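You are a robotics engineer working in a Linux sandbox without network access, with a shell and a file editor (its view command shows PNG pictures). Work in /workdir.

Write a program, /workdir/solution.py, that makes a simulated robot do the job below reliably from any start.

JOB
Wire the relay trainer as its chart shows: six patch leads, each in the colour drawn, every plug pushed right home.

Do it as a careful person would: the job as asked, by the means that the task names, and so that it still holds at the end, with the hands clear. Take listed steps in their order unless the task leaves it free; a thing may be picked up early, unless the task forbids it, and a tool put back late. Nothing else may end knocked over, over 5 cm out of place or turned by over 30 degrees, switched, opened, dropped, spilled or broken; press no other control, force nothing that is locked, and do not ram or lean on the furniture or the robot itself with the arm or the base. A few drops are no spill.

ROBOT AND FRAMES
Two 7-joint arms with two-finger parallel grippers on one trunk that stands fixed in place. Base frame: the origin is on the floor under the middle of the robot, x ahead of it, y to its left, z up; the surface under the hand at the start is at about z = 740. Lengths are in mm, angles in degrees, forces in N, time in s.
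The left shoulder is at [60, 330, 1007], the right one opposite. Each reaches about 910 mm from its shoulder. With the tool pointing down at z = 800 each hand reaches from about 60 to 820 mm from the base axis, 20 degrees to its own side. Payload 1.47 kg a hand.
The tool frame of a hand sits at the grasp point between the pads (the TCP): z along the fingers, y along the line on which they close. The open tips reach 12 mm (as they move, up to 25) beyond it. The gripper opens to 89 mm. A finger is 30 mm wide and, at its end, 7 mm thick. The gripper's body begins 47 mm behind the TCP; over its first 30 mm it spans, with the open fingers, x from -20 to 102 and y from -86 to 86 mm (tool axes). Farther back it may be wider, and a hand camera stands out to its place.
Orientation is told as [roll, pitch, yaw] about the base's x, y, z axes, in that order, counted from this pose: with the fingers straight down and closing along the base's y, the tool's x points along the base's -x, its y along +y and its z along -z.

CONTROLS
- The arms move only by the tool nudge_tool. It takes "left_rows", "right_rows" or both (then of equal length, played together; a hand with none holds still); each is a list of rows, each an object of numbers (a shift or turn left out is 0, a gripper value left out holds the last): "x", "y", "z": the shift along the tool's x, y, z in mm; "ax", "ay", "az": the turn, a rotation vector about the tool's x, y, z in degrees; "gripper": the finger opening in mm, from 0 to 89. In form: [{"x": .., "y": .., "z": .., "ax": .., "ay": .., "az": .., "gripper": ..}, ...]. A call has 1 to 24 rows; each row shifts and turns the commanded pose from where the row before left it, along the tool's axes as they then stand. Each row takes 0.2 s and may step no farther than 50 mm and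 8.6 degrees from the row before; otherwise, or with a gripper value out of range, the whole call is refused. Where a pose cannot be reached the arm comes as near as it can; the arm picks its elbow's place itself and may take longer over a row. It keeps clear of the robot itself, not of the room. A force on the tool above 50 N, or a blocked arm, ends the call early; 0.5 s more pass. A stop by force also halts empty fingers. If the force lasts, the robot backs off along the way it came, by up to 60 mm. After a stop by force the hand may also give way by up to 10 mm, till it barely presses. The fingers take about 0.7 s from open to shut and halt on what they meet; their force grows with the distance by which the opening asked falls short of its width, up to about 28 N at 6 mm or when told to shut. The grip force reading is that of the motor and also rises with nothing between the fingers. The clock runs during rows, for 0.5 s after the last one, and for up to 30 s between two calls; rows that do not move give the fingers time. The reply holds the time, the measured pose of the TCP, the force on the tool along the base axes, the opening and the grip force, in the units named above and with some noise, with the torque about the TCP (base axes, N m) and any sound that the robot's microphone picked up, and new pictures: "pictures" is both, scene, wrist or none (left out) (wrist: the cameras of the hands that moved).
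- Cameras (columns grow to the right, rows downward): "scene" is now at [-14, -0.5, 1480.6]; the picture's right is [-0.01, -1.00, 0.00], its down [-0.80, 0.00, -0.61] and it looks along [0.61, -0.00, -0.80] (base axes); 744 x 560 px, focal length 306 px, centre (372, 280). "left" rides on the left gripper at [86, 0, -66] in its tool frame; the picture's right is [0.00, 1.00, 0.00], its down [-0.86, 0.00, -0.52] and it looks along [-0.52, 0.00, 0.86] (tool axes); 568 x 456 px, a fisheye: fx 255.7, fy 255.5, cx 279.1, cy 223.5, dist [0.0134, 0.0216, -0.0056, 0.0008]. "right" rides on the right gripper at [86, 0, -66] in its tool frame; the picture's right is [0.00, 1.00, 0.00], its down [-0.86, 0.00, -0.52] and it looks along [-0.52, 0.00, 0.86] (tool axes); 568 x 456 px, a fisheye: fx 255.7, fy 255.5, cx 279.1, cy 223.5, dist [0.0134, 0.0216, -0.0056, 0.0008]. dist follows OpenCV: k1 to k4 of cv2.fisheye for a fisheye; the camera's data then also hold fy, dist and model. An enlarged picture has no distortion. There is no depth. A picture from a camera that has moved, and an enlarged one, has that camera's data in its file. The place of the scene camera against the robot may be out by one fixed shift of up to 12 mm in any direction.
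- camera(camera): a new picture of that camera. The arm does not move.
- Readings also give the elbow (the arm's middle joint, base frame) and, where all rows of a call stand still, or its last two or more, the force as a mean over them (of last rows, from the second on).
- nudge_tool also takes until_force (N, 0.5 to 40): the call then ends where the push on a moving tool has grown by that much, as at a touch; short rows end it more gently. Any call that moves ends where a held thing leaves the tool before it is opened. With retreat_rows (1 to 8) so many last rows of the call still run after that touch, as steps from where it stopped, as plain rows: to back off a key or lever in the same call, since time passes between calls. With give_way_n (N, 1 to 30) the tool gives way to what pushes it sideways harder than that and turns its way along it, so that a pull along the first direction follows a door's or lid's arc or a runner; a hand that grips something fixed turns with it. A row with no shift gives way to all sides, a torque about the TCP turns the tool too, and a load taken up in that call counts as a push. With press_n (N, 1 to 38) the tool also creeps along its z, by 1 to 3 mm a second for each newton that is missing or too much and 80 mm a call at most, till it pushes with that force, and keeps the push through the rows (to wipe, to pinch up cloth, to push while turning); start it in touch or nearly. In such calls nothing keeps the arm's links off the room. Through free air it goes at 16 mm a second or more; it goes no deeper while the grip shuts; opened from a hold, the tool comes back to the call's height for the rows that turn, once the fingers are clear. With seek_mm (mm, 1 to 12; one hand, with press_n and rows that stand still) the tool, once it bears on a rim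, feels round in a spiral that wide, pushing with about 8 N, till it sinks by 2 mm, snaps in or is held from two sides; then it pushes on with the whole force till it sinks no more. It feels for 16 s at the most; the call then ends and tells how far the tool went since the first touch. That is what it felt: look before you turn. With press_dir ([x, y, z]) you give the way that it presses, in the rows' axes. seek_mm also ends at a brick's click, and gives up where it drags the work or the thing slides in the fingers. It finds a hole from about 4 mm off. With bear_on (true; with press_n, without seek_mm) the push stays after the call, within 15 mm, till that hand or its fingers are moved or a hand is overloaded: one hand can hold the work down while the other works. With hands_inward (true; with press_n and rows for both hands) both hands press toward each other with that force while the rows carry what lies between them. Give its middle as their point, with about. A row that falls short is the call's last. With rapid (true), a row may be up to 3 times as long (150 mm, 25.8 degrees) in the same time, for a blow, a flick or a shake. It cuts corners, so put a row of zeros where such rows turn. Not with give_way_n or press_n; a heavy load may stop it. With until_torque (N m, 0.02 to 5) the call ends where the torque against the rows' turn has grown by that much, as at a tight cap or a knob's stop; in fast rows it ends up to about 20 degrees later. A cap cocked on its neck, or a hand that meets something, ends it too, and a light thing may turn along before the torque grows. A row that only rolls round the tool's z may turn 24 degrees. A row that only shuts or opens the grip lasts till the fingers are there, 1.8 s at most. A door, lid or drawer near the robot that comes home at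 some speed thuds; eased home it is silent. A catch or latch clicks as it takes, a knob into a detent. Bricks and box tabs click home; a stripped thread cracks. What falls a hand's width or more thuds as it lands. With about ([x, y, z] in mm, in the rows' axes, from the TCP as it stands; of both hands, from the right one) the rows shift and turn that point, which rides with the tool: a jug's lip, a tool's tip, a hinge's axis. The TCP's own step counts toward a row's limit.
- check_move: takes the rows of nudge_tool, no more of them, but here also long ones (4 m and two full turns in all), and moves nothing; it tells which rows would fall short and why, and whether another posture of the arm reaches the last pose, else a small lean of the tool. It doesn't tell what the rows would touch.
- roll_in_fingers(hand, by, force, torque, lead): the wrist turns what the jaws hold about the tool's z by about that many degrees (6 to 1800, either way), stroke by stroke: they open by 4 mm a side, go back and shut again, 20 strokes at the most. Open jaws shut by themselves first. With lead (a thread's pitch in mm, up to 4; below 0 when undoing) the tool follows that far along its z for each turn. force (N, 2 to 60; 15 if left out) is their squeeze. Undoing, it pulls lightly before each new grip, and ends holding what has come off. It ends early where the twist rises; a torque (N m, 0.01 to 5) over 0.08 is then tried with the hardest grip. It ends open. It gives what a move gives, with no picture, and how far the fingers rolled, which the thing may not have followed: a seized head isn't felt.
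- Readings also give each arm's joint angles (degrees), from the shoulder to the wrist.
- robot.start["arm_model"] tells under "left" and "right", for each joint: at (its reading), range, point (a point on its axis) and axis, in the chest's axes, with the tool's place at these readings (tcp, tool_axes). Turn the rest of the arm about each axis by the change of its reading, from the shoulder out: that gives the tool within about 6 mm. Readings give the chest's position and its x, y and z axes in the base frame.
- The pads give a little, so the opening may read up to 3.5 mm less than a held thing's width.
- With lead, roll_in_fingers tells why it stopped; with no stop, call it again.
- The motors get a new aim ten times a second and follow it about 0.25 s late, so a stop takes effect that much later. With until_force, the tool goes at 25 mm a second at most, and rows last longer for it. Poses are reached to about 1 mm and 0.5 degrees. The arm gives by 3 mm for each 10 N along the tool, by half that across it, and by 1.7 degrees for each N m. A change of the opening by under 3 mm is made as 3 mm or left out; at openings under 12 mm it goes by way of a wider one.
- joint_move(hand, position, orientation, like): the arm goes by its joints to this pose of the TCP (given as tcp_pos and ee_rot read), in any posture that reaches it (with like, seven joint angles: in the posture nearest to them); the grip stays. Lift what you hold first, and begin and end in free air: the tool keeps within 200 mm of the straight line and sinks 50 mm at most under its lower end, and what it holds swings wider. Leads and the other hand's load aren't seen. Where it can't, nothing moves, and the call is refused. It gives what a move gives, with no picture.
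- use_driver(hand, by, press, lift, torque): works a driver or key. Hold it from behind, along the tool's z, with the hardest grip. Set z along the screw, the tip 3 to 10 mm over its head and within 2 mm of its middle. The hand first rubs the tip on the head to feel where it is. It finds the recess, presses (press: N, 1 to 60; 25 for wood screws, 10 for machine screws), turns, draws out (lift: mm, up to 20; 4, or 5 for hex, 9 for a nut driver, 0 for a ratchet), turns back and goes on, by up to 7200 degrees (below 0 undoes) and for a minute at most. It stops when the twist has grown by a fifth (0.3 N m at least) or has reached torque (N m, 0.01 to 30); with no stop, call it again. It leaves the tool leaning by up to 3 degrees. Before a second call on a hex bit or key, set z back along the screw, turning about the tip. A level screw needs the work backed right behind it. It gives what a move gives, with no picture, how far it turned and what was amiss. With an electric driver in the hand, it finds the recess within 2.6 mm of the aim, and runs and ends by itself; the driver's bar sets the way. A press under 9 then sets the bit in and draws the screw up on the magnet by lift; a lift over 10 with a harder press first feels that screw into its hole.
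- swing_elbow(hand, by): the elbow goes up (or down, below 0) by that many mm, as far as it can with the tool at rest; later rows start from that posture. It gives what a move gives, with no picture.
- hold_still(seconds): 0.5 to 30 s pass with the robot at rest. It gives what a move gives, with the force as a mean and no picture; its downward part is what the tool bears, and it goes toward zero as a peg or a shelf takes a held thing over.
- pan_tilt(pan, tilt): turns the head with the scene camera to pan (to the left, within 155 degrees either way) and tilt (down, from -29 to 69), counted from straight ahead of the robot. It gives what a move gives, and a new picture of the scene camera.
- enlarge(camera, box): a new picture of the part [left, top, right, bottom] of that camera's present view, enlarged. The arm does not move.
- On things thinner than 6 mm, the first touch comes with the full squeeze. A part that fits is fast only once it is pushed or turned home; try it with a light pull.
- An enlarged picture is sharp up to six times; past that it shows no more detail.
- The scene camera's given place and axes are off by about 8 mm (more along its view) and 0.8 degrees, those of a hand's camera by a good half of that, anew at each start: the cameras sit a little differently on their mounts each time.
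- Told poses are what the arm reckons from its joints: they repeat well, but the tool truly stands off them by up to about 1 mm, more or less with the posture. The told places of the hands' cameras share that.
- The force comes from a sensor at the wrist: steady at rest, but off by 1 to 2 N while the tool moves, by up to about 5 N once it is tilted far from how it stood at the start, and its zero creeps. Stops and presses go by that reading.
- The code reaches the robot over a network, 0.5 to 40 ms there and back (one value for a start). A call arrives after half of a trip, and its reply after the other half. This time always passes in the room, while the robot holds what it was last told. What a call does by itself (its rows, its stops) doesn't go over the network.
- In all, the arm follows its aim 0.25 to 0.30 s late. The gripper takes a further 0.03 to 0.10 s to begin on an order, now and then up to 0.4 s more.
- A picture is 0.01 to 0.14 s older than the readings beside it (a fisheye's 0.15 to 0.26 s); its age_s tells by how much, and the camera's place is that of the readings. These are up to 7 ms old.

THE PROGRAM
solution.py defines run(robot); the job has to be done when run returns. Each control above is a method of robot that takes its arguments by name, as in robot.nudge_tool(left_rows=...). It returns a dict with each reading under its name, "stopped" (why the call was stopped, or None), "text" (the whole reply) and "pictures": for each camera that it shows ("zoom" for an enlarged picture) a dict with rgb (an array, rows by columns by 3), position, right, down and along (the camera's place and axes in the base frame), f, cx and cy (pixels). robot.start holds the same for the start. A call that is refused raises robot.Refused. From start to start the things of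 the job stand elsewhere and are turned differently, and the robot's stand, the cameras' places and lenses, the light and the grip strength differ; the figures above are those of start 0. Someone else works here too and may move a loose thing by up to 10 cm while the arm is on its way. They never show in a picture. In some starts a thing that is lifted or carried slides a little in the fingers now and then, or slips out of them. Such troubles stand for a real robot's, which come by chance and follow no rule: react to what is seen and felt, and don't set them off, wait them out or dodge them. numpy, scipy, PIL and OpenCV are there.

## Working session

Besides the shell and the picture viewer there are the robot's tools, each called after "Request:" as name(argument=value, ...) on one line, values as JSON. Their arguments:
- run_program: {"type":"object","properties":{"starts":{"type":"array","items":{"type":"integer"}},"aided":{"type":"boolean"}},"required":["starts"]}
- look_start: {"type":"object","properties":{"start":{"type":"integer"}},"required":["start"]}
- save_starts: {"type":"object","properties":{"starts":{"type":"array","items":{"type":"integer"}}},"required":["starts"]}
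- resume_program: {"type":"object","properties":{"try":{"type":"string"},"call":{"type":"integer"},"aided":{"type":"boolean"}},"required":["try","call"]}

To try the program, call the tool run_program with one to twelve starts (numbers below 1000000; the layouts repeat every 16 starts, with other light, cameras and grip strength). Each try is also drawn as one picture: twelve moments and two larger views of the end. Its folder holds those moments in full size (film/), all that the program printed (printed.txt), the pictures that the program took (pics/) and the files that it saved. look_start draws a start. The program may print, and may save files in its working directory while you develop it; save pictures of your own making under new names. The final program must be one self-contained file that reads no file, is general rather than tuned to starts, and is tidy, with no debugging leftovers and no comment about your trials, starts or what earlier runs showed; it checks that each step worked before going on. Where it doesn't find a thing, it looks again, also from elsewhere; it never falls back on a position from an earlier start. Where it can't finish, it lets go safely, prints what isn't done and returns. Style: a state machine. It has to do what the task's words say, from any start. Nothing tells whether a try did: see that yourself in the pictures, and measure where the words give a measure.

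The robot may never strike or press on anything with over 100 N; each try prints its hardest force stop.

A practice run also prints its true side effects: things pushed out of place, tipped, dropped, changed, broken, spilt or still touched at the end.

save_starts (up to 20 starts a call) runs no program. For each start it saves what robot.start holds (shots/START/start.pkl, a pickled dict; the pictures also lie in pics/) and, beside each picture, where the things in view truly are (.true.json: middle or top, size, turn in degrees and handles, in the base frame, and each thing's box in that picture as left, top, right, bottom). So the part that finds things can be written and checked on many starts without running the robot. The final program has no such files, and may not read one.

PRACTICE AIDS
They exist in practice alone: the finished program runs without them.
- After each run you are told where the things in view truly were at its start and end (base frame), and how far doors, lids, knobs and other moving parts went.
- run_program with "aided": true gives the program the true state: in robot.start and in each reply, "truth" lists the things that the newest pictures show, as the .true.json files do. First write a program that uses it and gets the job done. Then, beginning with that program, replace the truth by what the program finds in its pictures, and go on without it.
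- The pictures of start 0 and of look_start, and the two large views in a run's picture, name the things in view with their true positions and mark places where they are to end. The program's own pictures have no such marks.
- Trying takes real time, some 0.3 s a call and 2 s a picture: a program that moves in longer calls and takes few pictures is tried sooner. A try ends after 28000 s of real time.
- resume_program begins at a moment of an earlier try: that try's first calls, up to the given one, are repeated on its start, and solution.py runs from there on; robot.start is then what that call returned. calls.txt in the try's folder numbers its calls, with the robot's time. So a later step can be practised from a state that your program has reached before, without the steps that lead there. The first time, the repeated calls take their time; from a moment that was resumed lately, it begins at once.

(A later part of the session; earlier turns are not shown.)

```bash
cd /workdir/dev; wc -l src/*; cat src/0_head.py; cat src/5_hand.py
```

```text
  168 src/0_head.py
  199 src/1_view.py
  244 src/2_plugs.py
   78 src/3_chart.py
  173 src/4_arm.py
  108 src/5_hand.py
  328 src/6_plan.py
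  616 src/7_job.py
 1914 total
"""Wire the relay trainer as its chart shows.

The job is a state machine (class Job). It finds the trainer, reads the chart and then, plug by
plug, finds, picks, carries, starts and seats, checking each step before it goes on.
Lengths are in mm, angles in degrees, forces in N.
"""
import itertools
from dataclasses import dataclass

import cv2
import numpy as np
from scipy.optimize import least_squares
from scipy.sparse import coo_matrix
from scipy.sparse.csgraph import dijkstra
from scipy.spatial.transform import Rotation

# The trainer, in its own frame: origin amid the panel at the height of the socket collars,
# x towards its back, y to its left.
SOCKETS = {
    "+1": (-8.9, 150.7), "+2": (-8.9, 105.7), "S3": (-8.9, 45.6), "A1": (-8.9, -11.4),
    "11": (-8.9, -55.2), "X1": (-8.9, -151.3),
    "-1": (-70.9, 150.7), "-2": (-70.9, 105.7), "S4": (-70.9, 45.6), "A2": (-70.9, -11.4),
    "12": (-70.9, -55.2), "14": (-70.9, -99.3), "X2": (-70.9, -151.3),
}
SOCKETS = {name: np.array([x, y, 0.0]) for name, (x, y) in SOCKETS.items()}
COLLAR_RADIUS = 9.3
PANEL_LEVEL = -1.3
COLLAR_FLOOR = -0.8
TABLE_LEVEL = -46.3
TRAINER_BLOCKS = [  # x from, x to, y from, y to, top
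    (-110, 110, -180, 180, PANEL_LEVEL),
    (43, 104, 90, 174, 33),      # supply
    (58, 92, 29, 63, 22),        # button
    (58, 94, -94, -16, 66),      # relay
    (58, 92, -168, -134, 22),    # lamp
]
NOMINAL_TABLE = 740.0
NEAREST_PLACE = 370.0  # no plug is laid down nearer to the robot
CHART_SCALE = 1.08
CHART_TILT = 22.0
SYMBOL_RADIUS = 12.5
LEAD_COUNT = 6

# A plug, by the distance from the tip of its pin.
PIN_END, BODY_MIDDLE, SHOULDER, TAIL = 16.0, 31.5, 47.5, 59.0
PINCHED_AT = 38.0
BODY_RADIUS = 6.5
PROFILE = np.array([  # distance, radius
    (-0.01, 0), (0, 1.2), (1.5, 2), (16.2, 2), (16.21, 5.45), (18.5, 6.5), (45.1, 6.5), (48.1, 4.1),
    (48.11, 3.3), (59, 2.85), (59.01, 1.75), (75, 1.75), (75.01, 0)])
PART_ENDS = [16.205, 48.105, 59.005]       # between pin, body, sleeve and cord
PART_COLOURED = np.array([0, 1, 0, 1, 0])  # these four, and the background
CORD_SPAN = 310.0   # how far apart the two tails of a lead may be held,
SLACK_SPAN = 245.0  # and how far before one drags the other
HANG_HEIGHT = 445.0  # of the tool over the table, for a lead to hang free,
HANG_AHEAD = 50.0    # and how far to the camera's side it then hangs
COLOURS = ("red", "yellow", "blue")

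# In the tool's frame: the camera, and the place on the fingers' lower edge that pushes a plug home.
HAND_CAMERA = np.array([86.0, 0, -66])
FINGER_EDGE = np.array([-15.0, 0, 16])
# Where the pin feels for a bore: along the fingers and across them.
PECKS = [(0, 0), (-2.6, 0), (2.6, 0), (-1.3, 2.3), (1.3, -2.3), (1.3, 2.3), (-1.3, -2.3), (-5, 0), (5, 0)]

UP = np.array([0.0, 0.0, 1.0])
TOOL_DOWN = np.diag([-1.0, 1.0, -1.0])


# ---------------------------------------------------------------- geometry

def unit(v):
    return v / np.maximum(np.linalg.norm(v, axis=-1, keepdims=True), 1e-9)


def distance(a, b):
    return np.linalg.norm(np.subtract(a, b), axis=-1)


def turn(rotvec):
    return Rotation.from_rotvec(rotvec, degrees=True).as_matrix()


def turn_of(matrix):
    return Rotation.from_matrix(matrix).as_rotvec(degrees=True)


def direction(azimuth, elevation=0.0):
    a, e = np.radians(azimuth), np.radians(elevation)
    return np.array([np.cos(a) * np.cos(e), np.sin(a) * np.cos(e), np.sin(e)])


def azimuth_of(v):
    return np.degrees(np.arctan2(v[1], v[0]))


def elevation_of(v):
    return np.degrees(np.arctan2(v[2], np.hypot(v[0], v[1])))


def tool_axes(camera_side, pitch):
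    """Tool axes with the camera on that side (an azimuth) and the fingers raised towards it by
    `pitch` from straight down; below 0 the hand leans over the camera's side."""
    return turn(UP * (camera_side - 180)) @ TOOL_DOWN @ turn([0, pitch, 0])


def lattice(*ticks):
    """All combinations of these values, one to a row."""
    return np.stack(np.meshgrid(*ticks, indexing="ij"), -1).reshape(-1, len(ticks))


def grid(xs, ys):
    """Points (x, y, 0) with x along the rows and y along the columns."""
    x, y = np.meshgrid(xs, ys, indexing="ij")
    return np.stack([x, y, np.zeros_like(x)], -1).astype(float)


@dataclass
class Frame:
    origin: np.ndarray
    axes: np.ndarray

    def out(self, points):
        return np.asarray(points, float) @ self.axes.T + self.origin

    def into(self, points):
        return (np.asarray(points, float) - self.origin) @ self.axes

    def shifted(self, by):
        return Frame(self.origin + by, self.axes)

    @property
    def yaw(self):
        return azimuth_of(self.axes[:, 1]) - 90


@dataclass
class Rod:
    """Where a plug is: the tip of its pin and the way that the pin points."""
    tip: np.ndarray
    axis: np.ndarray

    @staticmethod
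    def around(middle, axis):
        return Rod(middle + BODY_MIDDLE * axis, axis)

    def at(self, along):
        return self.tip - np.multiply.outer(along, self.axis)

    @property
    def middle(self):
        return self.at(BODY_MIDDLE)

    def flipped(self):
        return Rod.around(self.middle, -self.axis)

    def out(self, frame):
        return Rod(frame.out(self.tip), frame.axes @ self.axis)

    def into(self, frame):
        return Rod(frame.into(self.tip), self.axis @ frame.axes)

    def rings(self, profile, count=24):
        """Points on circles round the axis, given as (distance from the tip, radius)."""
        side = unit(np.cross(self.axis, np.eye(3)[np.argmin(np.abs(self.axis))]))
        angles = np.linspace(0, 2 * np.pi, count, endpoint=False)[:, None]
        circle = np.cos(angles) * side + np.sin(angles) * np.cross(self.axis, side)
        return np.concatenate([self.at(along) + radius * circle for along, radius in profile])


# ---------------------------------------------------------------- one hand of the robot

class Hand:
    """Moves, readings and pictures of one hand."""

    def __init__(self, robot, side):
        self.robot, self.side = robot, side
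        self.arm = Arm(robot.start, side)
        self.sign = self.arm.sign
        self.reply = robot.start
        self.error = np.zeros(6)
        self.parked = False
        self.last_look = None
        self.bias = np.zeros(3)  # where the bores were felt, against where they were seen
        self.sounds = ""

    def move(self, control, **arguments):
        """Call a control that moves this hand; False where it was stopped."""
        self.parked = False
        self.reply = control(**arguments)
        self.sounds += "".join(line for line in self.reply["text"].split("\n") if line.startswith("heard"))
        return not self.reply["stopped"]

    def reading(self, name):
        return np.array(self.reply[f"{self.side}_{name}"], float)

    @property
    def pose(self):
        turned = Rotation.from_euler("xyz", self.reading("ee_rot"), degrees=True).as_matrix()
        return Frame(self.reading("tcp_pos"), turned @ TOOL_DOWN)

    @property
    def joints(self):
        return self.reading("joint angles")

    @property
    def opening(self):
        return float(self.reading("gripper_width"))

    def nudge(self, rows, **options):
        return all(self.move(self.robot.nudge_tool, **{f"{self.side}_rows": rows[first:first + 24]}, **options)
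                   for first in range(0, len(rows), 24))

    def glide(self, *targets, step=25.0, opening=None, **options):
        """Move the tool in straight lines through these poses; False where it was stopped."""
        rows, pose = [], self.pose
        for target in targets:
            shift, spin = target.origin - pose.origin, turn_of(pose.axes.T @ target.axes)
            count = int(np.ceil(max(np.linalg.norm(shift) / step, np.linalg.norm(spin) / 6, 1)))
            for done in range(count):
                values = np.r_[shift @ pose.axes @ turn(spin * done / count), spin] / count
                rows.append(dict(zip(("x", "y", "z", "ax", "ay", "az"), map(float, values))))
            pose = target
        if opening is not None:
            rows[0]["gripper"] = float(opening)
        return self.nudge(rows, **options)

    def shift(self, by, **options):
        return self.glide(self.pose.shifted(by), **options)

    def grip(self, opening, wait=0):
        self.nudge([{"gripper": float(opening)}] + [{}] * wait)

    def press(self, force, rows=6, rock=0.0):
        """Push straight down with this force for so many rows, giving way sideways or else rocking
        to all sides by so many mm."""
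        axes = self.pose.axes
        ways = [direction(90 * row) * rock for row in range(rows - 1)]
        steps = np.diff([np.zeros(3), *ways, np.zeros(3)], axis=0) @ axes
        return self.nudge([dict(zip("xyz", map(float, step))) for step in steps], press_n=force,
                          press_dir=(-UP @ axes).tolist(), **({} if rock else {"give_way_n": 1}))

    def ease(self, route):
        """Go through these postures by rows that start and end gently. False where it was stopped."""
        postures = np.array([self.joints, *route])
        stages = len(route) * (1 - np.cos(np.linspace(0, np.pi, 22)[1:])) / 2
        joints = [np.interp(stages, range(len(postures)), angles) for angles in postures.T]
        return self.glide(*map(self.arm.pose, np.transpose(joints)), step=45)

    def travel(self, route):
        """Go through these postures by the joints, or by rows where that is refused. False where it
        was stopped."""
        for joints in route:
            pose = self.arm.pose(joints)
            angles = Rotation.from_matrix(pose.axes @ TOOL_DOWN).as_euler("xyz", degrees=True)
            try:
                free = self.move(self.robot.joint_move, hand=self.side, position=pose.origin.tolist(),
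                                 orientation=angles.tolist(), like=joints.tolist())
            except self.robot.Refused:
                free = self.glide(*map(self.arm.pose, np.linspace(self.joints, joints, 9)[1:]))
            if not free or distance(self.pose.origin, pose.origin) > 20:
                return False
        return True

    def look(self):
        picture = self.robot.camera(camera=self.side)["pictures"][self.side]
        view = View(picture, self.pose.axes, self.error)
        self.last_look = (view, self.pose)
        return view

    def zoom(self, points):
        """An enlarged picture that holds these points."""
        view, pose = self.last_look
        box = view.box_round(pose.out(self.pose.into(points)))
        picture = self.robot.enlarge(camera=self.side, box=box)["pictures"]["zoom"]
        return View(picture, self.pose.axes, self.error)
```

```bash
cd /workdir/dev; sed -n 1,420p src/7_job.py
```

```text
# ---------------------------------------------------------------- the job

class Stuck(Exception):
    """What is being tried keeps failing."""


class Job:
    """The state machine. Each state is a method that returns the next state, or None at the end."""
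    SETBACKS = 14  # so many are borne before a plug is put off,
    ROUNDS = 2     # and so often it is taken up

    def __init__(self, robot):
        self.robot = robot
        self.hands = [Hand(robot, "left"), Hand(robot, "right")]
        self.bench = Bench()
        self.scene_error = np.zeros(6)
        self.panel_map = None
        self.wiring = []
        self.hand = None       # the hand at work,
        self.plug = None       # the plug that it works on,
        self.sockets = []      # the sockets that this may go into,
        self.socket = None     # and the one chosen
        self.pinch = None
        self.held = None       # the plug's rod in the tool's frame while it is held
        self.heading = None    # the azimuth to which the fingers point at the socket
        self.target = None     # the mouth of the socket's bore
        self.setbacks = 0
        self.fumbles = 0       # failed pinches since the plug was last laid anew

    def run(self):
        state = self.find_trainer
        while state:
            try:
                state = state()
            except Stuck as reason:
                print(f"Stuck: {reason}.")
                state = self.put_off if self.plug and state != self.put_off else None
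        self.finish()

    def setback(self, what):
        self.setbacks += 1
        if self.setbacks > self.SETBACKS:
            raise Stuck(what)

    # ---- moving about

    def go(self, hand, joints, gently=False):
        """Take the arm to a posture, clear of everything, and a held plug no farther from its mate
        than need be. False where there is no way."""
        held, anchor, leashes = self.held if hand is self.hand else None, None, (np.inf, np.inf)
        if held:
            mate = self.plug.mate
            anchor = mate.rod.at(TAIL)
            need = max(distance(pose.out(held.at(TAIL)), anchor) for pose in (hand.pose, hand.arm.pose(joints)))
            leashes = (max(SLACK_SPAN - self.pinch.overhang, need + 15),
                       max(CORD_SPAN - self.pinch.overhang, need + 5) if mate.socket else np.inf)
        for margin, leash in (14, leashes[0]), (14, leashes[1]), (6, leashes[1]):
            relief = self.bench.relief(margin, arcs=margin > 10, without=[self.plug] if held else [])
            allowed = self.bench.clearance(hand, relief, margin / 2, held, anchor, leash)
            route = hand.arm.route(hand.joints, joints, allowed, stray=70 if held else 150)
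            if route:
                return hand.ease(route) if gently else hand.travel(route)
        return False

    def go_to(self, hand, *poses, gently=False):
        """Take the tool to the most convenient of these poses that is in free air."""
        joints, index = hand.arm.postures(poses, hand.joints)
        if not len(joints):
            return False
        free = self.bench.clearance(hand, self.bench.relief(10, arcs=True), 5)(joints)
        costs = hand.arm.strain(joints) + trip(hand.joints, joints) + index / 16
        return any(self.go(hand, posture, gently) for posture in joints[free][np.argsort(costs[free])[:6]])

    def park(self, hand):
        if not hand.parked:
            pose = Frame(np.array([380.0, hand.sign * 600, 1000]), tool_axes(0, 0))
            if not self.go_to(hand, pose):
                hand.shift(60 * UP, until_force=10)
                if not self.go_to(hand, pose):
                    raise Stuck(f"the {hand.side} arm cannot get out of the way")
            hand.parked = True

    def take_turn(self, hand):
        for other in self.hands:
            if other is not hand:
                self.park(other)
        self.hand = hand

    def hands_for(self, point):
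        """Both hands, the one on the point's side first."""
        y = point[1] - self.bench.panel.origin[1] / 2
        return sorted(self.hands, key=lambda hand: -hand.sign * y - 120 * (hand is self.hand))

    def go_over(self, point, aside):
        """Bring a hand's camera over a point and so far aside, or failing that nearer to the robot.
        False where neither hand gets there."""
        for back, hand in itertools.product((0, 90, 180), self.hands_for(point)):
            poses = self.bench.lookouts(point, aside - back * unit(point * [1, 1, 0]))
            if len(hand.arm.postures(poses, hand.joints)[0]):
                self.take_turn(hand)
                if self.go_to(hand, *poses):
                    return True
        return False

    # ---- looking

    def scene(self, points=None):
        """A picture of the scene camera, enlarged round the points if there are any."""
        view = View(self.robot.camera(camera="scene")["pictures"]["scene"], np.eye(3), self.scene_error)
        return view if points is None else self.scene_zoom(view, points)

    def scene_zoom(self, view, points):
        reply = self.robot.enlarge(camera="scene", box=view.box_round(points, least=62))
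        return View(reply["pictures"]["zoom"], np.eye(3), self.scene_error)

    def track_panel(self, view):
        """Update the trainer's place from a view; gives how far it has moved, or None if unseen."""
        old = self.bench.panel
        new = self.panel_map.locate(view, old, 8)
        if new is None:
            new = self.panel_map.locate(view, old, 125)
            new = new and self.panel_map.locate(view, new, 8)
        if new is None:
            return None
        self.bench.panel = new
        for plug in self.bench.plugs:
            if plug.socket:
                plug.rod = self.bench.seated(plug.socket)
        corners = [SOCKETS["+1"], SOCKETS["X2"]]
        return distance(new.out(corners), old.out(corners)).max()

    def update_plugs(self, rods):
        """Match rods that were seen to the loose plugs of the present colour. False where none
        was taken for the present plug."""
        plugs = self.bench.loose(self.plug.colour)
        options = list(rods) + [None] * len(plugs)

        def cost(plug, rod):
            return 300 ** 2 if rod is None else distance(plug.rod.middle, rod.middle) ** 2
        order = min(itertools.permutations(options, len(plugs)), key=lambda order: sum(map(cost, plugs, order)))
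        for plug, rod in zip(plugs, order):
            if rod is not None:
                plug.rod, plug.disturbed = rod, False
        return order[plugs.index(self.plug)] is not None

    def sees_plug(self, place):
        """Look with the hand's camera, and note where the trainer and the plugs round the place are."""
        view = self.hand.look()
        self.track_panel(view)
        return self.update_plugs(self.bench.sight_plugs(view, self.plug.colour, place, (260, 260)))

    # ---- states: getting to know the bench

    def find_trainer(self):
        for hand in self.hands:
            self.park(hand)
        planes = [Frame(np.array([620, 0, NOMINAL_TABLE - TABLE_LEVEL]), turn(UP * yaw))
                  for yaw in range(-44, 45, 2)]
        for pan, tilt in (None, None), (0, 45), (20, 45), (-20, 45), (0, 32), (0, 58):
            if pan is not None:
                self.robot.pan_tilt(pan=pan, tilt=tilt)
            view = self.scene()
            score, panel = find_socket_field(view, planes, (250, 400))
            chart_score, chart = find_socket_field(view, list(chart_planes()), (90, 300))
            if min(score, chart_score) > 0.6:
                self.bench.panel, self.bench.chart = panel, chart
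                return self.calibrate
        raise Stuck("the trainer and its chart are not to be seen")

    def calibrate(self):
        """Find each hand camera's error, and the panel's exact place, from views of the sockets."""
        bench, views, panels = self.bench, [], []
        for hand in self.hands[::-1]:
            self.take_turn(hand)
            side, own = hand.sign, []
            for offset, camera_side, pitch in (([-50, side * 110, 135], -side * 90, 0), ([-130, 0, 150], 0, 0),
                                               ([-60, -side * 20, 125], side * 90, -10),
                                               ([-70, side * 20, 95], -side * 25, 65)):
                if self.go_to(hand, Frame(bench.panel.out(offset), tool_axes(camera_side, pitch))):
                    own.append(hand.look())
            error, panel, counts, misfit = fit_panel(own, bench.panel, hand.error, move_panel=True)
            if sum(count >= 4 for count in counts) < 3 or misfit > 1.5:
                self.setback("the sockets cannot be made out")
                return self.find_trainer
            hand.error, bench.panel = error, panel
            views += [view.corrected(error) for view in own]
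            panels.append(panel)
        if distance(panels[0].origin, panels[1].origin) > 4:
            views = views[-len(own):]
        else:
            bench.panel = Frame((panels[0].origin + panels[1].origin) / 2, panel.axes)
        self.panel_map = PanelMap(views, bench.panel)
        return self.read_chart

    def read_chart(self):
        bench = self.bench
        self.park(self.hand)
        view = self.scene()
        close = self.scene_zoom(view, bench.block(TRAINER_BLOCKS[0]))
        error, _, counts, misfit = fit_panel([close], bench.panel, self.scene_error, move_panel=False)
        if counts[0] >= 6 and misfit < 1.5:
            self.scene_error = error
        _, rough = find_socket_field(view.corrected(self.scene_error), list(chart_planes()), (90, 300))
        close = self.scene_zoom(view, rough.out(grid([-130, 40], [-205, 205])))
        _, bench.chart = find_socket_field(close, [
            Frame(rough.origin + [x, 0, 0], turn(UP * yaw) @ rough.axes)
            for x in range(-20, 21, 10) for yaw in range(-6, 7, 2)], (30, 30))
        flat = flatten_chart(close, bench.chart)
        self.wiring = flat and read_wiring(*flat)
        if not self.wiring:
            self.setback("the chart cannot be read")
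            self.robot.pan_tilt(pan=float(azimuth_of(rough.origin)) + 5 * (self.setbacks % 3 - 1), tilt=42)
            return self.read_chart
        return self.find_leads

    def scene_plugs(self):
        """All loose plugs that the scene camera shows, by colour, and a view of the whole table."""
        bench, view = self.bench, self.scene()
        found = {colour: [] for colour in COLOURS}
        middle = bench.panel.out([-30, 0, TABLE_LEVEL])
        for side in (1, -1):
            centre, reach = middle + [0, side * 240, 0], (310, 290)
            close = self.scene_zoom(view, centre + grid([-reach[0], reach[0]], [-reach[1], reach[1]]) * 0.85)
            for colour, rods in found.items():
                rods += [rod for rod in bench.sight_plugs(close, colour, centre, reach)
                         if all(distance(rod.middle, other.middle) > 10 for other in rods)]
        return found, view

    def find_leads(self):
        bench = self.bench
        found, view = self.scene_plugs()
        points, usable = bench.table_grid(view, bench.panel.origin, (420, 720))
        bench.plugs = []
        for colour, rods in found.items():
            wanted = sum(link[0] == colour for link in self.wiring)
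            if len(rods) < 2 * wanted:
                self.setback(f"not all {colour} plugs are to be seen")
                self.robot.pan_tilt(pan=8 * (self.setbacks % 3 - 1), tilt=44 + 6 * (self.setbacks % 2))
                return self.find_leads
            costs = cord_distances(view, points, usable, colour, rods)
            order = min(itertools.permutations(range(len(rods)), 2 * wanted),
                        key=lambda order: costs[order[::2], order[1::2]].sum())
            for a, b in zip(order[::2], order[1::2]):
                first, second = Plug(colour, rods[a]), Plug(colour, rods[b])
                first.mate, second.mate = second, first
                bench.plugs += [first, second]
        return self.choose

    # ---- states: getting hold of a plug

    def open_tasks(self):
        """The plugs that may be next, as (rank, plug, sockets that it may go into). A lead is finished
        before the next is begun, and the back row comes first, since the hand reaches over the front row."""
        bench, filled = self.bench, self.bench.filled()
        tasks = [((0, 0, 0), plug.mate, [other]) for _, *ends in self.wiring for end, other in (ends, ends[::-1])
                 for plug in bench.plugs if plug.socket == end and other not in filled]
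        for colour in COLOURS:
            links = [ends for own, *ends in self.wiring if own == colour and set(ends).isdisjoint(filled)]
            leads = [plug for plug in bench.loose(colour)
                     if not plug.mate.socket and tuple(plug.rod.middle) < tuple(plug.mate.rod.middle)]
            order = min(itertools.permutations(leads, len(links)), key=lambda order: sum(
                distance(plug.rod.middle, bench.floor_of(end)) ** 2 for plug, ends in zip(order, links) for end in ends))
            for lead, ends in zip(order, links):
                rank = (1, -sum(SOCKETS[end][0] for end in ends), self.hands_for(lead.rod.middle)[0] is not self.hand)
                tasks += [(rank, lead, ends), (rank, lead.mate, ends)]
        return tasks

    def choose(self):
        tasks = [task for task in self.open_tasks() if task[1].put_off < self.ROUNDS]
        self.plug, self.setbacks, self.fumbles = None, 0, 0
        if not tasks or any("pop" in hand.sounds for hand in self.hands):
            return self.inspect
        _, self.plug, self.sockets = min(tasks, key=lambda task: (task[1].put_off, task[0]))
        self.socket = self.sockets[0]
        return self.find_plug if self.plug.disturbed else self.reach_plug

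    def find_plug(self):
        """Look down on where the plug was, from outside the trainer at first and then from elsewhere."""
        place = self.plug.rod.middle
        outwards = azimuth_of(place - self.bench.panel.origin)
        aside = direction(outwards + 100 * self.setbacks) * min(30 + 15 * self.setbacks, 100)
        if self.go_over(place, aside) and self.sees_plug(place):
            return self.reach_plug
        self.setback(f"a {self.plug.colour} plug is not to be found")
        return self.search_plug

    def search_plug(self):
        """Look over the whole table with the scene camera, and then all round the trainer with the hands'."""
        for hand in self.hands:
            self.park(hand)
        found, _ = self.scene_plugs()
        if self.setbacks % 2 and self.update_plugs(found[self.plug.colour]):
            return self.find_plug
        places = self.bench.panel.out(lattice((-200, 0, 190), (-260, 0, 260), [TABLE_LEVEL]))
        for place in sorted(places, key=lambda place: distance(place, self.plug.rod.middle)):
            if self.go_over(place, 40 * direction(70 * self.setbacks)) and self.sees_plug(place):
                return self.reach_plug
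        return self.find_plug

    def hover_over(self, ways):
        """Bring a hand over the best pinch that it can get to, with a view to the socket.
        `ways` lists the pinches for a hand."""
        options = []
        for hand in self.hands:
            onwards = min([15] + [way[0] for socket in self.sockets
                                  for way in self.bench.approaches(hand, self.plug, USUAL_HOLD, socket)[:1]])
            options += [(cost + onwards, hand, pinch, joints) for cost, pinch, joints in ways(hand)[:8]]
        for _, hand, pinch, joints in sorted(options, key=lambda option: option[0]):
            self.take_turn(hand)
            if self.go(hand, joints):
                self.pinch = pinch
                return True
        return False

    def reach_plug(self):
        """Bring a hand over the plug, and see from there that it lies where it was thought to."""
        plug, expected = self.plug, self.plug.rod
        if self.fumbles >= 3 or not self.hover_over(lambda hand: self.bench.pinches(hand, plug, expected, STYLES)):
            return self.pinch_cord
        if not self.sees_plug(expected.middle):
            self.setback(f"a {plug.colour} plug is not to be found")
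            return self.find_plug
        if distance(plug.rod.middle, expected.middle) > 12 or plug.rod.axis @ expected.axis < 0.98:
            self.setback(f"a {plug.colour} plug does not lie still")
            return self.reach_plug
        return self.pinch_plug

    def pinch_plug(self):
        """Measure the plug from close by and pick it up."""
        hand, plug, style = self.hand, self.plug, self.pinch.style
        far, relief, again = hand.last_look[0], self.bench.relief(1.5, without=[plug]), self.find_plug
        ready = make_pinch(plug.rod, style, relief).ready
        if hand.glide(ready.shifted(25 * UP), ready, step=18, opening=style.opening):
            close = hand.zoom(plug.rod.rings([(-15, 25), (TAIL + 15, 25)]))
            rod, share = measure_lying_plug(far, close, plug.colour, plug.rod)
            if share > 0.5:
                plug.rod, pinch = rod, make_pinch(rod, style, relief)
                if not pinch.deep_enough:
                    again = self.reach_plug
                elif self.pick_up(pinch):
                    return self.lay_aside if not style.fit_to_plug_in else self.carry if plug.mate.socket else self.hoist
        hand.glide(self.pinch.hover)
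        self.fumbles += 1
        self.setback(f"a {plug.colour} plug cannot be picked up")
        return again

    def pinch_cord(self):
        """Where the fingers cannot get at the plug, take its cord, as seen from several sides."""
        bench, plug, views = self.bench, self.plug, []
        outwards = azimuth_of(plug.rod.middle - bench.panel.origin)
        for bearing in -60, 0, 60, 180:
            if self.go_over(plug.rod.at(90), 80 * direction(outwards + bearing + 25 * self.setbacks)):
                views.append(self.hand.look())
        self.fumbles = 0
        self.setback(f"a {plug.colour} plug cannot be got at")
        if len(views) < 3:
            return self.find_plug
        path, seen = trace_cord(views, plug.colour, plug.rod)

        def ways(hand):
            options = []
            for at in range(5, len(path) - 2, 3):
                if seen[at - 2:at + 3].min() >= 3 and (not options or at < 18):
                    stretch = Rod.around(path[at - 1:at + 2].mean(0), unit(path[at - 2] - path[at + 2]))
                    for cost, pinch, joints in bench.pinches(hand, plug, stretch, CORD_STYLES):
                        pinch.overhang = distance(path[1:at + 1], path[:at]).sum() + TAIL - BODY_MIDDLE
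                        options.append((cost - 10 + at / 4 - pinch.depth / 2, pinch, joints))
            return sorted(options, key=lambda option: option[0])

        if self.hover_over(ways):
            ready = self.pinch.ready
            if (self.hand.glide(ready.shifted(25 * UP), ready, step=18, opening=self.pinch.style.opening)
                    and self.pick_up(self.pinch)):
                return self.lay_aside
            self.hand.glide(self.pinch.hover)
        return self.find_plug

    def pick_up(self, pinch):
        """From the ready pose, feel down to the pinch, close and lift. False where nothing is held."""
        hand, self.pinch = self.hand, pinch
        self.plug.disturbed = self.plug.mate.disturbed = True
        hand.glide(pinch.pose.shifted(-17 * pinch.inwards))
        hand.glide(pinch.pose.shifted(3 * pinch.inwards), step=3, until_force=3)
        short = (pinch.pose.origin - hand.pose.origin) @ pinch.inwards
        if short < 2.5:
            hand.grip(0, wait=2)
            if self.holding():
                self.held = Rod(pinch.held.tip + short * pinch.inwards @ pinch.pose.axes, pinch.held.axis)
                hand.shift(70 * UP, step=14)
                if self.holding():
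                    return True
            self.held = None
            hand.grip(pinch.style.opening)
        return False

    def holding(self):
        least, most = (1.2, 7.5) if self.pinch.overhang else (10.5, 14.5)
        return least < self.hand.opening < most

    def lost_plug(self):
        """The plug has slipped out: open the fingers and look for it below."""
        hand, plug = self.hand, self.plug
        plug.rod = Rod.around(np.r_[hand.pose.origin[:2], self.bench.table + BODY_RADIUS], direction(0))
        if not plug.mate.socket and hand.pose.origin[2] > self.bench.table + HANG_HEIGHT / 2:
            plug.mate.rod = plug.rod
        self.held = None
        hand.grip(24, wait=1)
        hand.shift(40 * UP, until_force=10)
        self.setback(f"a {plug.colour} plug keeps slipping away")
        return self.find_plug

    def set_down(self):
        """Put what is held on an open place, and let go. False where none can be reached."""
        bench, hand, plug, overhang = self.bench, self.hand, self.plug, self.pinch.overhang
        free = bench.relief(8, arcs=True, without=[plug])
        for rod in bench.resting_places(plug, plug.mate.socket or self.socket, self.held.out(hand.pose))[:150]:
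            pose = lying_pose(self.held, Rod(rod.at(overhang), rod.axis))
            if (free.gap(pose.out(hand_points(30))).min() > 6 and free.gap(pose.out(finger_points(30))).min() > -3
                    and self.go_to(hand, pose.shifted(75 * UP))):
```

```bash
cd /workdir/dev; sed -n 420,620p src/7_job.py; cat debug.py; cat build.sh; cat log.sh brief.sh
```

```text
                    and self.go_to(hand, pose.shifted(75 * UP))):
                break
        else:
            return False
        if self.holding():
            hand.glide(pose.shifted(14 * UP), step=16)
            hand.shift(-25 * UP, step=3, until_force=3)
        plug.rod, self.held = rod, None
        hand.grip(26, wait=1)
        hand.shift(70 * UP)
        return True

    def lay_aside(self):
        """Put the plug where it can be taken in the way that plugging in needs."""
        if not self.set_down():
            raise Stuck(f"there is no room to take a {self.plug.colour} plug anew")
        self.fumbles = 0
        self.setback(f"a {self.plug.colour} plug cannot be taken well")
        return self.find_plug

    def put_off(self):
        """Let go of the plug that makes trouble, and turn to the others."""
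        if self.held and not self.set_down():
            self.hand.shift(-200 * UP, step=5, until_force=3)
            self.held = None
            self.hand.grip(26, wait=1)
            self.hand.shift(70 * UP)
        self.plug.put_off += 1
        self.plug.disturbed = True
        return self.choose

    # ---- states: plugging in

    def hoist(self):
        """Lift the lead until it hangs free, and take it round to the open table in front of the trainer.
        Its other end lands there on the way to the socket, and is not dragged against the trainer."""
        bench, hand, plug = self.bench, self.hand, self.plug
        options = [(cost + more - SOCKETS[socket][0] / 60, socket, heading, landing) for socket in self.sockets
                   for cost, heading, _ in bench.approaches(hand, plug, self.held, socket)[:6]
                   for more, landing in bench.landings(hand, plug, socket, heading)]
        if not options:
            self.socket = min(self.sockets, key=lambda socket: distance(plug.rod.middle, bench.floor_of(socket)))
            return self.lay_aside
        _, self.socket, heading, landing = min(options, key=lambda option: option[0])
        facing = heading + 35 * np.sign(landing.axis @ direction(heading + 90))
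        for places in bench.hoist_way(plug.rod.at(TAIL), landing.tip):
            sides = [facing] if distance(places[0], landing.tip) < 1 else facing + np.array([0, -40, 40, -80, 80])
            self.go_to(hand, *bench.hanging_poses(places, sides), gently=True)
            if not self.holding():
                return self.lost_plug
        hand.glide(hand.pose.shifted(-40 * UP), hand.pose.shifted(-110 * UP - 50 * landing.axis), step=16)
        plug.mate.rod = landing
        return self.carry

    def carry(self):
        """Take the plug to where it hangs near its socket, with the socket in view."""
        bench, hand, plug = self.bench, self.hand, self.plug
        floor, mate = bench.floor_of(self.socket), plug.mate.rod.middle
        allowed = bench.clearance(hand, bench.relief(8, arcs=True, without=[plug]), 2, self.held)
        for _, self.heading, joints in bench.approaches(hand, plug, self.held, self.socket, trailing=mate)[:8]:
            across = direction(self.heading + 90)
            across *= np.sign(across @ (mate - floor))
            poses = [plumb_pose(self.held, self.heading, floor + 42 * across - 30 * direction(self.heading) + rise * UP)
                     for rise in range(35, 110, 12)]
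            postures, reached = hand.arm.solve(np.array([pose.origin for pose in poses]), poses[0].axes,
                                               [joints] * len(poses), rounds=10)
            postures = postures[reached & allowed(postures)]
            arrived = len(postures) and self.go(hand, postures[0])
            if not self.holding():
                return self.lost_plug
            if arrived:
                return self.aim
        return self.lay_aside

    def aim(self):
        """See where the socket is and how the plug sits in the fingers."""
        bench, hand = self.bench, self.hand
        moved = self.track_panel(hand.look())
        close = hand.zoom(self.held.out(hand.pose).rings([(-8, 16), (TAIL + 8, 16)]))
        held, share = measure_held_plug(close, self.plug.colour, hand.pose, self.held)
        if share < 0.5:
            self.setback("the plug cannot be made out between the fingers")
            return self.lay_aside
        turned, self.held = held.axis @ self.held.axis < 0.995, held
        if turned or moved is not None and moved > 10:
            self.setback("the plug or the trainer does not keep its place")
            return self.carry
        self.target = bench.floor_of(self.socket) + hand.bias
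        return self.start_plug

    def depth(self):
        """How far the held plug's tip is below the mouth of the bore."""
        return self.target[2] - self.held.out(self.hand.pose).tip[2]

    def plumb_over(self, along, across, rise):
        offset = along * direction(self.heading) + across * direction(self.heading + 90) + rise * UP
        return plumb_pose(self.held, self.heading, self.target + offset)

    def start_plug(self):
        """Touch the panel with the pin to learn its height, then feel for the bore and lower the pin
        into it, far enough for the plug to stand."""
        hand = self.hand
        hand.glide(self.plumb_over(-15, 0, max(-self.depth(), 10)), self.plumb_over(-15, 0, 8), step=12)
        hand.shift(-17 * UP, step=2, until_force=3)
        miss = self.depth() + PANEL_LEVEL - COLLAR_FLOOR
        if abs(miss) < 7.5:
            now = self.held.out(hand.pose)
            sight = now.tip - hand.pose.out(HAND_CAMERA)
            self.held = Rod(now.tip + sight * miss / sight[2], now.axis).into(hand.pose)
            for along, across in PECKS:
                if not self.holding():
                    break
                hand.glide(hand.pose.shifted((self.depth() + 3.5) * UP), self.plumb_over(along, across, 3.5), step=10)
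                hand.shift(-11 * UP, step=2, until_force=3)
                if self.depth() > 0.9 and self.sinks():
                    hand.bias += 0.6 * (self.held.out(hand.pose).tip - self.target) * [1, 1, 0]
                    return self.seat_plug
        if not self.holding():
            return self.lost_plug
        hand.shift(35 * UP, step=12)
        self.setback(f"the bore of socket {self.socket} cannot be found")
        return self.carry

    def sinks(self):
        """Press the held plug in, as far as the pinch bears it. False where the pin is not in the bore."""
        self.hand.press(9, rows=7)
        if 3.5 < self.depth() < 9.5:
            self.hand.press(15, rows=7)
        if 3.5 < self.depth() < 8.5:
            self.hand.press(15, rows=10, rock=1.5)
        return self.depth() > 6 and self.holding()

    def seat_plug(self):
        """Let go, close the fingers on the sleeve above the plug's shoulder, and push it home."""
        hand, plug = self.hand, self.plug
        plug.socket, plug.rod = self.socket, self.bench.seated(self.socket)
        shoulder = self.held.out(hand.pose).tip + SHOULDER * UP if self.held else plug.rod.at(SHOULDER - 4)
        self.held = None
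        for rise in 7, 10.5, 3.5:
            pose = seating_pose(self.heading, shoulder + rise * UP)
            hand.grip(24, wait=1)
            hand.glide(pose, step=12)
            hand.glide(pose)
            hand.grip(0, wait=1)
            if 4.5 < hand.opening < 10:
                plug.home = self.push_home()
                hand.press(2)
                break
        hand.grip(24, wait=1)
        lifted = hand.pose.shifted(10 * UP)
        back = lifted.shifted(-90 * lifted.axes[:, 2])
        hand.glide(lifted, back, back.shifted(40 * UP), step=15)
        return self.choose

    def push_home(self):
        """Push harder by steps until the plug snaps in. False where it neither does nor is home already."""
        hand, heard = self.hand, len(self.hand.sounds)
        for force, rock in (12, 0), (22, 0), (30, 0), (38, 0), (20, 1.5), (30, 0), (38, 0):
            hand.press(force, rows=10 if rock else 6, rock=rock)
            if "snap" in hand.sounds[heard:]:
                return True
        return -4 < hand.pose.out(FINGER_EDGE)[2] - self.plug.rod.at(SHOULDER)[2] < 2.2

    # ---- states: checking

    def inspect(self):
        """Look at all plugs that are in their sockets, and turn to any that may not be home."""
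        for hand in self.hands:
            self.park(hand)
        view = self.scene(self.bench.block(TRAINER_BLOCKS[0]) + 20 * UP)
        self.track_panel(view)
        for plug in self.bench.plugs:
            if plug.socket:
                print("   standing", plug.socket, plug.home, np.round(measure_standing_plug(view, plug.colour, plug.rod), 2).tolist())
        popped = any("pop" in hand.sounds for hand in self.hands)
        for hand in self.hands:
            hand.sounds = ""
        return self.choose if popped else None

    # ---- the end

    def finish(self):
        for hand in self.hands:
            try:
                self.park(hand)
            except Stuck as reason:
                print(f"Not done: {reason}.")
        done = {plug.socket for plug in self.bench.plugs if plug.home}
        if not self.wiring:
            print("Not done: no lead is plugged in.")
        for colour, *ends in self.wiring or []:
            if not done.issuperset(ends):
                print(f"Not done: the {colour} lead from {ends[0]} to {ends[1]}.")


def run(robot):
    Job(robot).run()


# ======================= development recorder (not part of the final program)
import pickle as _pk, time as _tm, functools as _ft, traceback as _tb, warnings as _w
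_w.filterwarnings('ignore')
np.set_printoptions(precision=1, suppress=True, linewidth=200)
class _Rec:
    def __init__(s, r):
        s.r = r; s.start = r.start; s.Refused = r.Refused; s.n = 0; s.job = None; s.state = ''; s.truth = None; s.t = 0
    def __getattr__(s, name):
        def f(**k):
            s.n += 1
            try: rep = getattr(s.r, name)(**k)
            except s.r.Refused as e:
                print(f'   #{s.n} {name} REFUSED {str(e)[:200]} {np.array(k.get("position",0))} {np.array(k.get("like",0))}'); raise
            s.t = rep.get('time_s', s.t)
            h = k.get('hand') or ('left' if 'left_rows' in k else 'right' if 'right_rows' in k else None)
            if h:
                opt = {a: b for a, b in k.items() if a in ('until_force', 'press_n')}
                heard = [l for l in rep['text'].split('\n') if l.startswith('heard')]
                q = np.round(rep[h + '_joint angles']).astype(int).tolist() if name == 'joint_move' else ''
                dq = int(np.abs(np.array(k['like']) - rep[h + '_joint angles']).max()) if 'like' in k else ''
                print(f"   #{s.n} {name[:5]} {h[0]} t{s.t:.0f} {rep[h+'_tcp_pos']} F{rep[h+'_force']} w{rep[h+'_gripper_width']} {'d%.1f' % (s.job.target[2] - s.job.held.out(Frame(np.array(rep[h+'_tcp_pos']), s.job.hand.pose.axes)).tip[2]) if s.state == 'start_plug' and s.job.held else ''} {opt or ''} {q} {dq} {heard or ''} {(rep['stopped'] or '')[:130]}")
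            if rep.get('pictures'):
                s.truth = rep.get('truth')
                j = s.job; b = j.bench
                snap = dict(state=s.state, call=name, args=k, reply=rep, poses={h.side: (h.pose.origin, h.pose.axes) for h in j.hands}, errors={h.side: h.error for h in j.hands}, scene_error=j.scene_error,
                            panel=b.panel and (b.panel.origin, b.panel.axes), chart=b.chart and (b.chart.origin, b.chart.axes),
                            plugs=[(p.colour, p.rod.tip, p.rod.axis, p.socket) for p in b.plugs],
                            plug=b.plugs.index(j.plug) if j.plug in b.plugs else None, socket=j.socket,
                            held=j.held and (j.held.tip, j.held.axis), hand=j.hand and j.hand.side)
                _pk.dump(snap, open(f'p{s.n:03d}_{s.state}.pkl', 'wb'))
            return rep
        return f
def _say(rod): return f'mid{rod.at(29.5)} az{azimuth_of(rod.axis):.0f} el{elevation_of(rod.axis):.0f}'
def _wrap(name):
    orig = getattr(Job, name)
    @_ft.wraps(orig)
    def g(self):
        R = self.robot; R.state = name; c0 = _tm.process_time()
        print(f'> {name}', (self.plug.colour, self.socket, _say(self.plug.rod)) if self.plug and name in ('find_plug', 'reach_plug', 'pinch_cord', 'pinch_plug', 'lay_aside') else '')
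        nxt = orig(self)
        if name == 'hoist': print('   landing', _say(self.plug.mate.rod))
        if name == 'seat_plug': print('   home', self.socket, self.plug.home, 'bias', self.hand.bias)
        if name == 'calibrate': print('  err', [h.error.round(2).tolist() for h in self.hands], self.bench.panel.origin, self.bench.panel.yaw)
        if name == 'read_chart': print('  ', self.wiring, self.scene_error, self.bench.chart.origin, self.bench.chart.yaw)
        if name == 'find_leads': print('  ', '; '.join(p.colour[0] + _say(p.rod) for p in self.bench.plugs))
        if name in ('reach_plug', 'pinch_cord') and self.pinch: print('  ', self.pinch.style, f'depth {self.pinch.depth:.1f} over {self.pinch.overhang:.0f}')
        if self.held and name in ('aim',): print('   held', self.held.tip, self.held.axis.round(3).tolist(), 'now', _say(self.held.out(self.hand.pose)), 'target', self.target)
        if R.truth and self.plug and name in ('find_plug', 'reach_plug', 'pinch_plug', 'aim'):
            ref = self.held.out(self.hand.pose).at(29.5) if self.held and name == 'aim' else self.plug.rod.at(29.5)
            T = R.truth['things'] if isinstance(R.truth, dict) else R.truth
            T = [t for t in T if t['name'] == self.plug.colour + ' plug']
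            if T:
                t = min(T, key=lambda t: distance(t['centre'], ref)); print('   truth', t['centre'], t.get('tilt'), 'est-truth', ref - t['centre'])
        if _tm.process_time() - c0 > 4: print(f'   cpu {_tm.process_time() - c0:.0f}')
        return nxt
    setattr(Job, name, g)
for _n, _f in list(vars(Job).items()):
    if callable(_f) and _f.__code__.co_argcount == 1 and _n not in ('run', 'holding', 'scene_plugs', 'depth', 'open_tasks', 'sinks', 'push_home', 'set_down'): _wrap(_n)
_sb = Job.setback
def _setback(self, what):
    print('  !! setback', self.setbacks, what); _sb(self, what)
Job.setback = _setback
Job.SETBACKS = 8; Job.ROUNDS = 1
def _spy(name):
    orig = globals()[name]
    def g(*a, **k):
        r = orig(*a, **k); print(f'   {name} {_say(r[0])} share {r[1]:.2f}'); return r
    globals()[name] = g
_spy('measure_lying_plug'); _spy('measure_held_plug')
def run(robot):
    import contextlib as _cl
    R = _Rec(robot); R.job = Job(R); t = _tm.time()
    with open('log.txt', 'w', buffering=1) as fh, _cl.redirect_stdout(fh):
        try: R.job.run()
        except Exception: print(_tb.format_exc())
        print('END calls', R.n, 'sim', R.t, 'real', round(_tm.time() - t))
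    L = open('log.txt').read().split('\n')
    print('home', sum(p.home for p in R.job.bench.plugs), 'setbacks', sum('!! setback' in l for l in L), [l[:60] for l in L if l.startswith(('Not done', 'Trace', 'Stuck'))])
_goto = Job.go_to
def _go_to(self, hand, *poses, **k):
    r = _goto(self, hand, *poses, **k)
    if self.robot.state == 'hoist':
        print('   hang', r, hand.pose.origin, self.socket, hand.joints.round())
    return r
Job.go_to = _go_to
#!/bin/bash
# build.sh [debug-file] -> solution.py ; dev/lib.py is the importable copy
cd /workdir/dev
cat src/[0-9]_*.py > lib.py
if [ -n "$1" ]; then cat lib.py "$@" > ../solution.py; else cp lib.py ../solution.py; fi
python3 -m py_compile ../solution.py && wc -l lib.py
#!/bin/bash
# log.sh RUN [from] [to]
sed -e 's/stopped in row \([0-9]*\)[^:]*: the force on the tool changed.*/T\1/' -e "s/{'until_force': \([0-9]*\)}/uf\1/; s/{'press_n': \([0-9]*\)}/pn\1/; s/, / /g; s/  */ /g; s/nudge/n/; s/joint /j /" $(ls /workdir/runs/$1/log.txt 2>/dev/null || ls /workdir/runs/$1/printed.txt) | cut -c1-${W:-150} | sed -n "${2:-1},${3:-9999}p"
#!/bin/bash
# brief.sh RUN... : trouble only, with line numbers
for r in "$@"; do echo "=== $r"; /workdir/dev/log.sh $r | grep -nE '^> (pinch_cord|lay_aside|lost|search|put_off|return)|!!|home .* False|Stuck|Not done|END|Error|File|limit|blocked|heard|hang False' | grep -v "heard: snap'\]" | cut -c1-${W:-120}; done
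```

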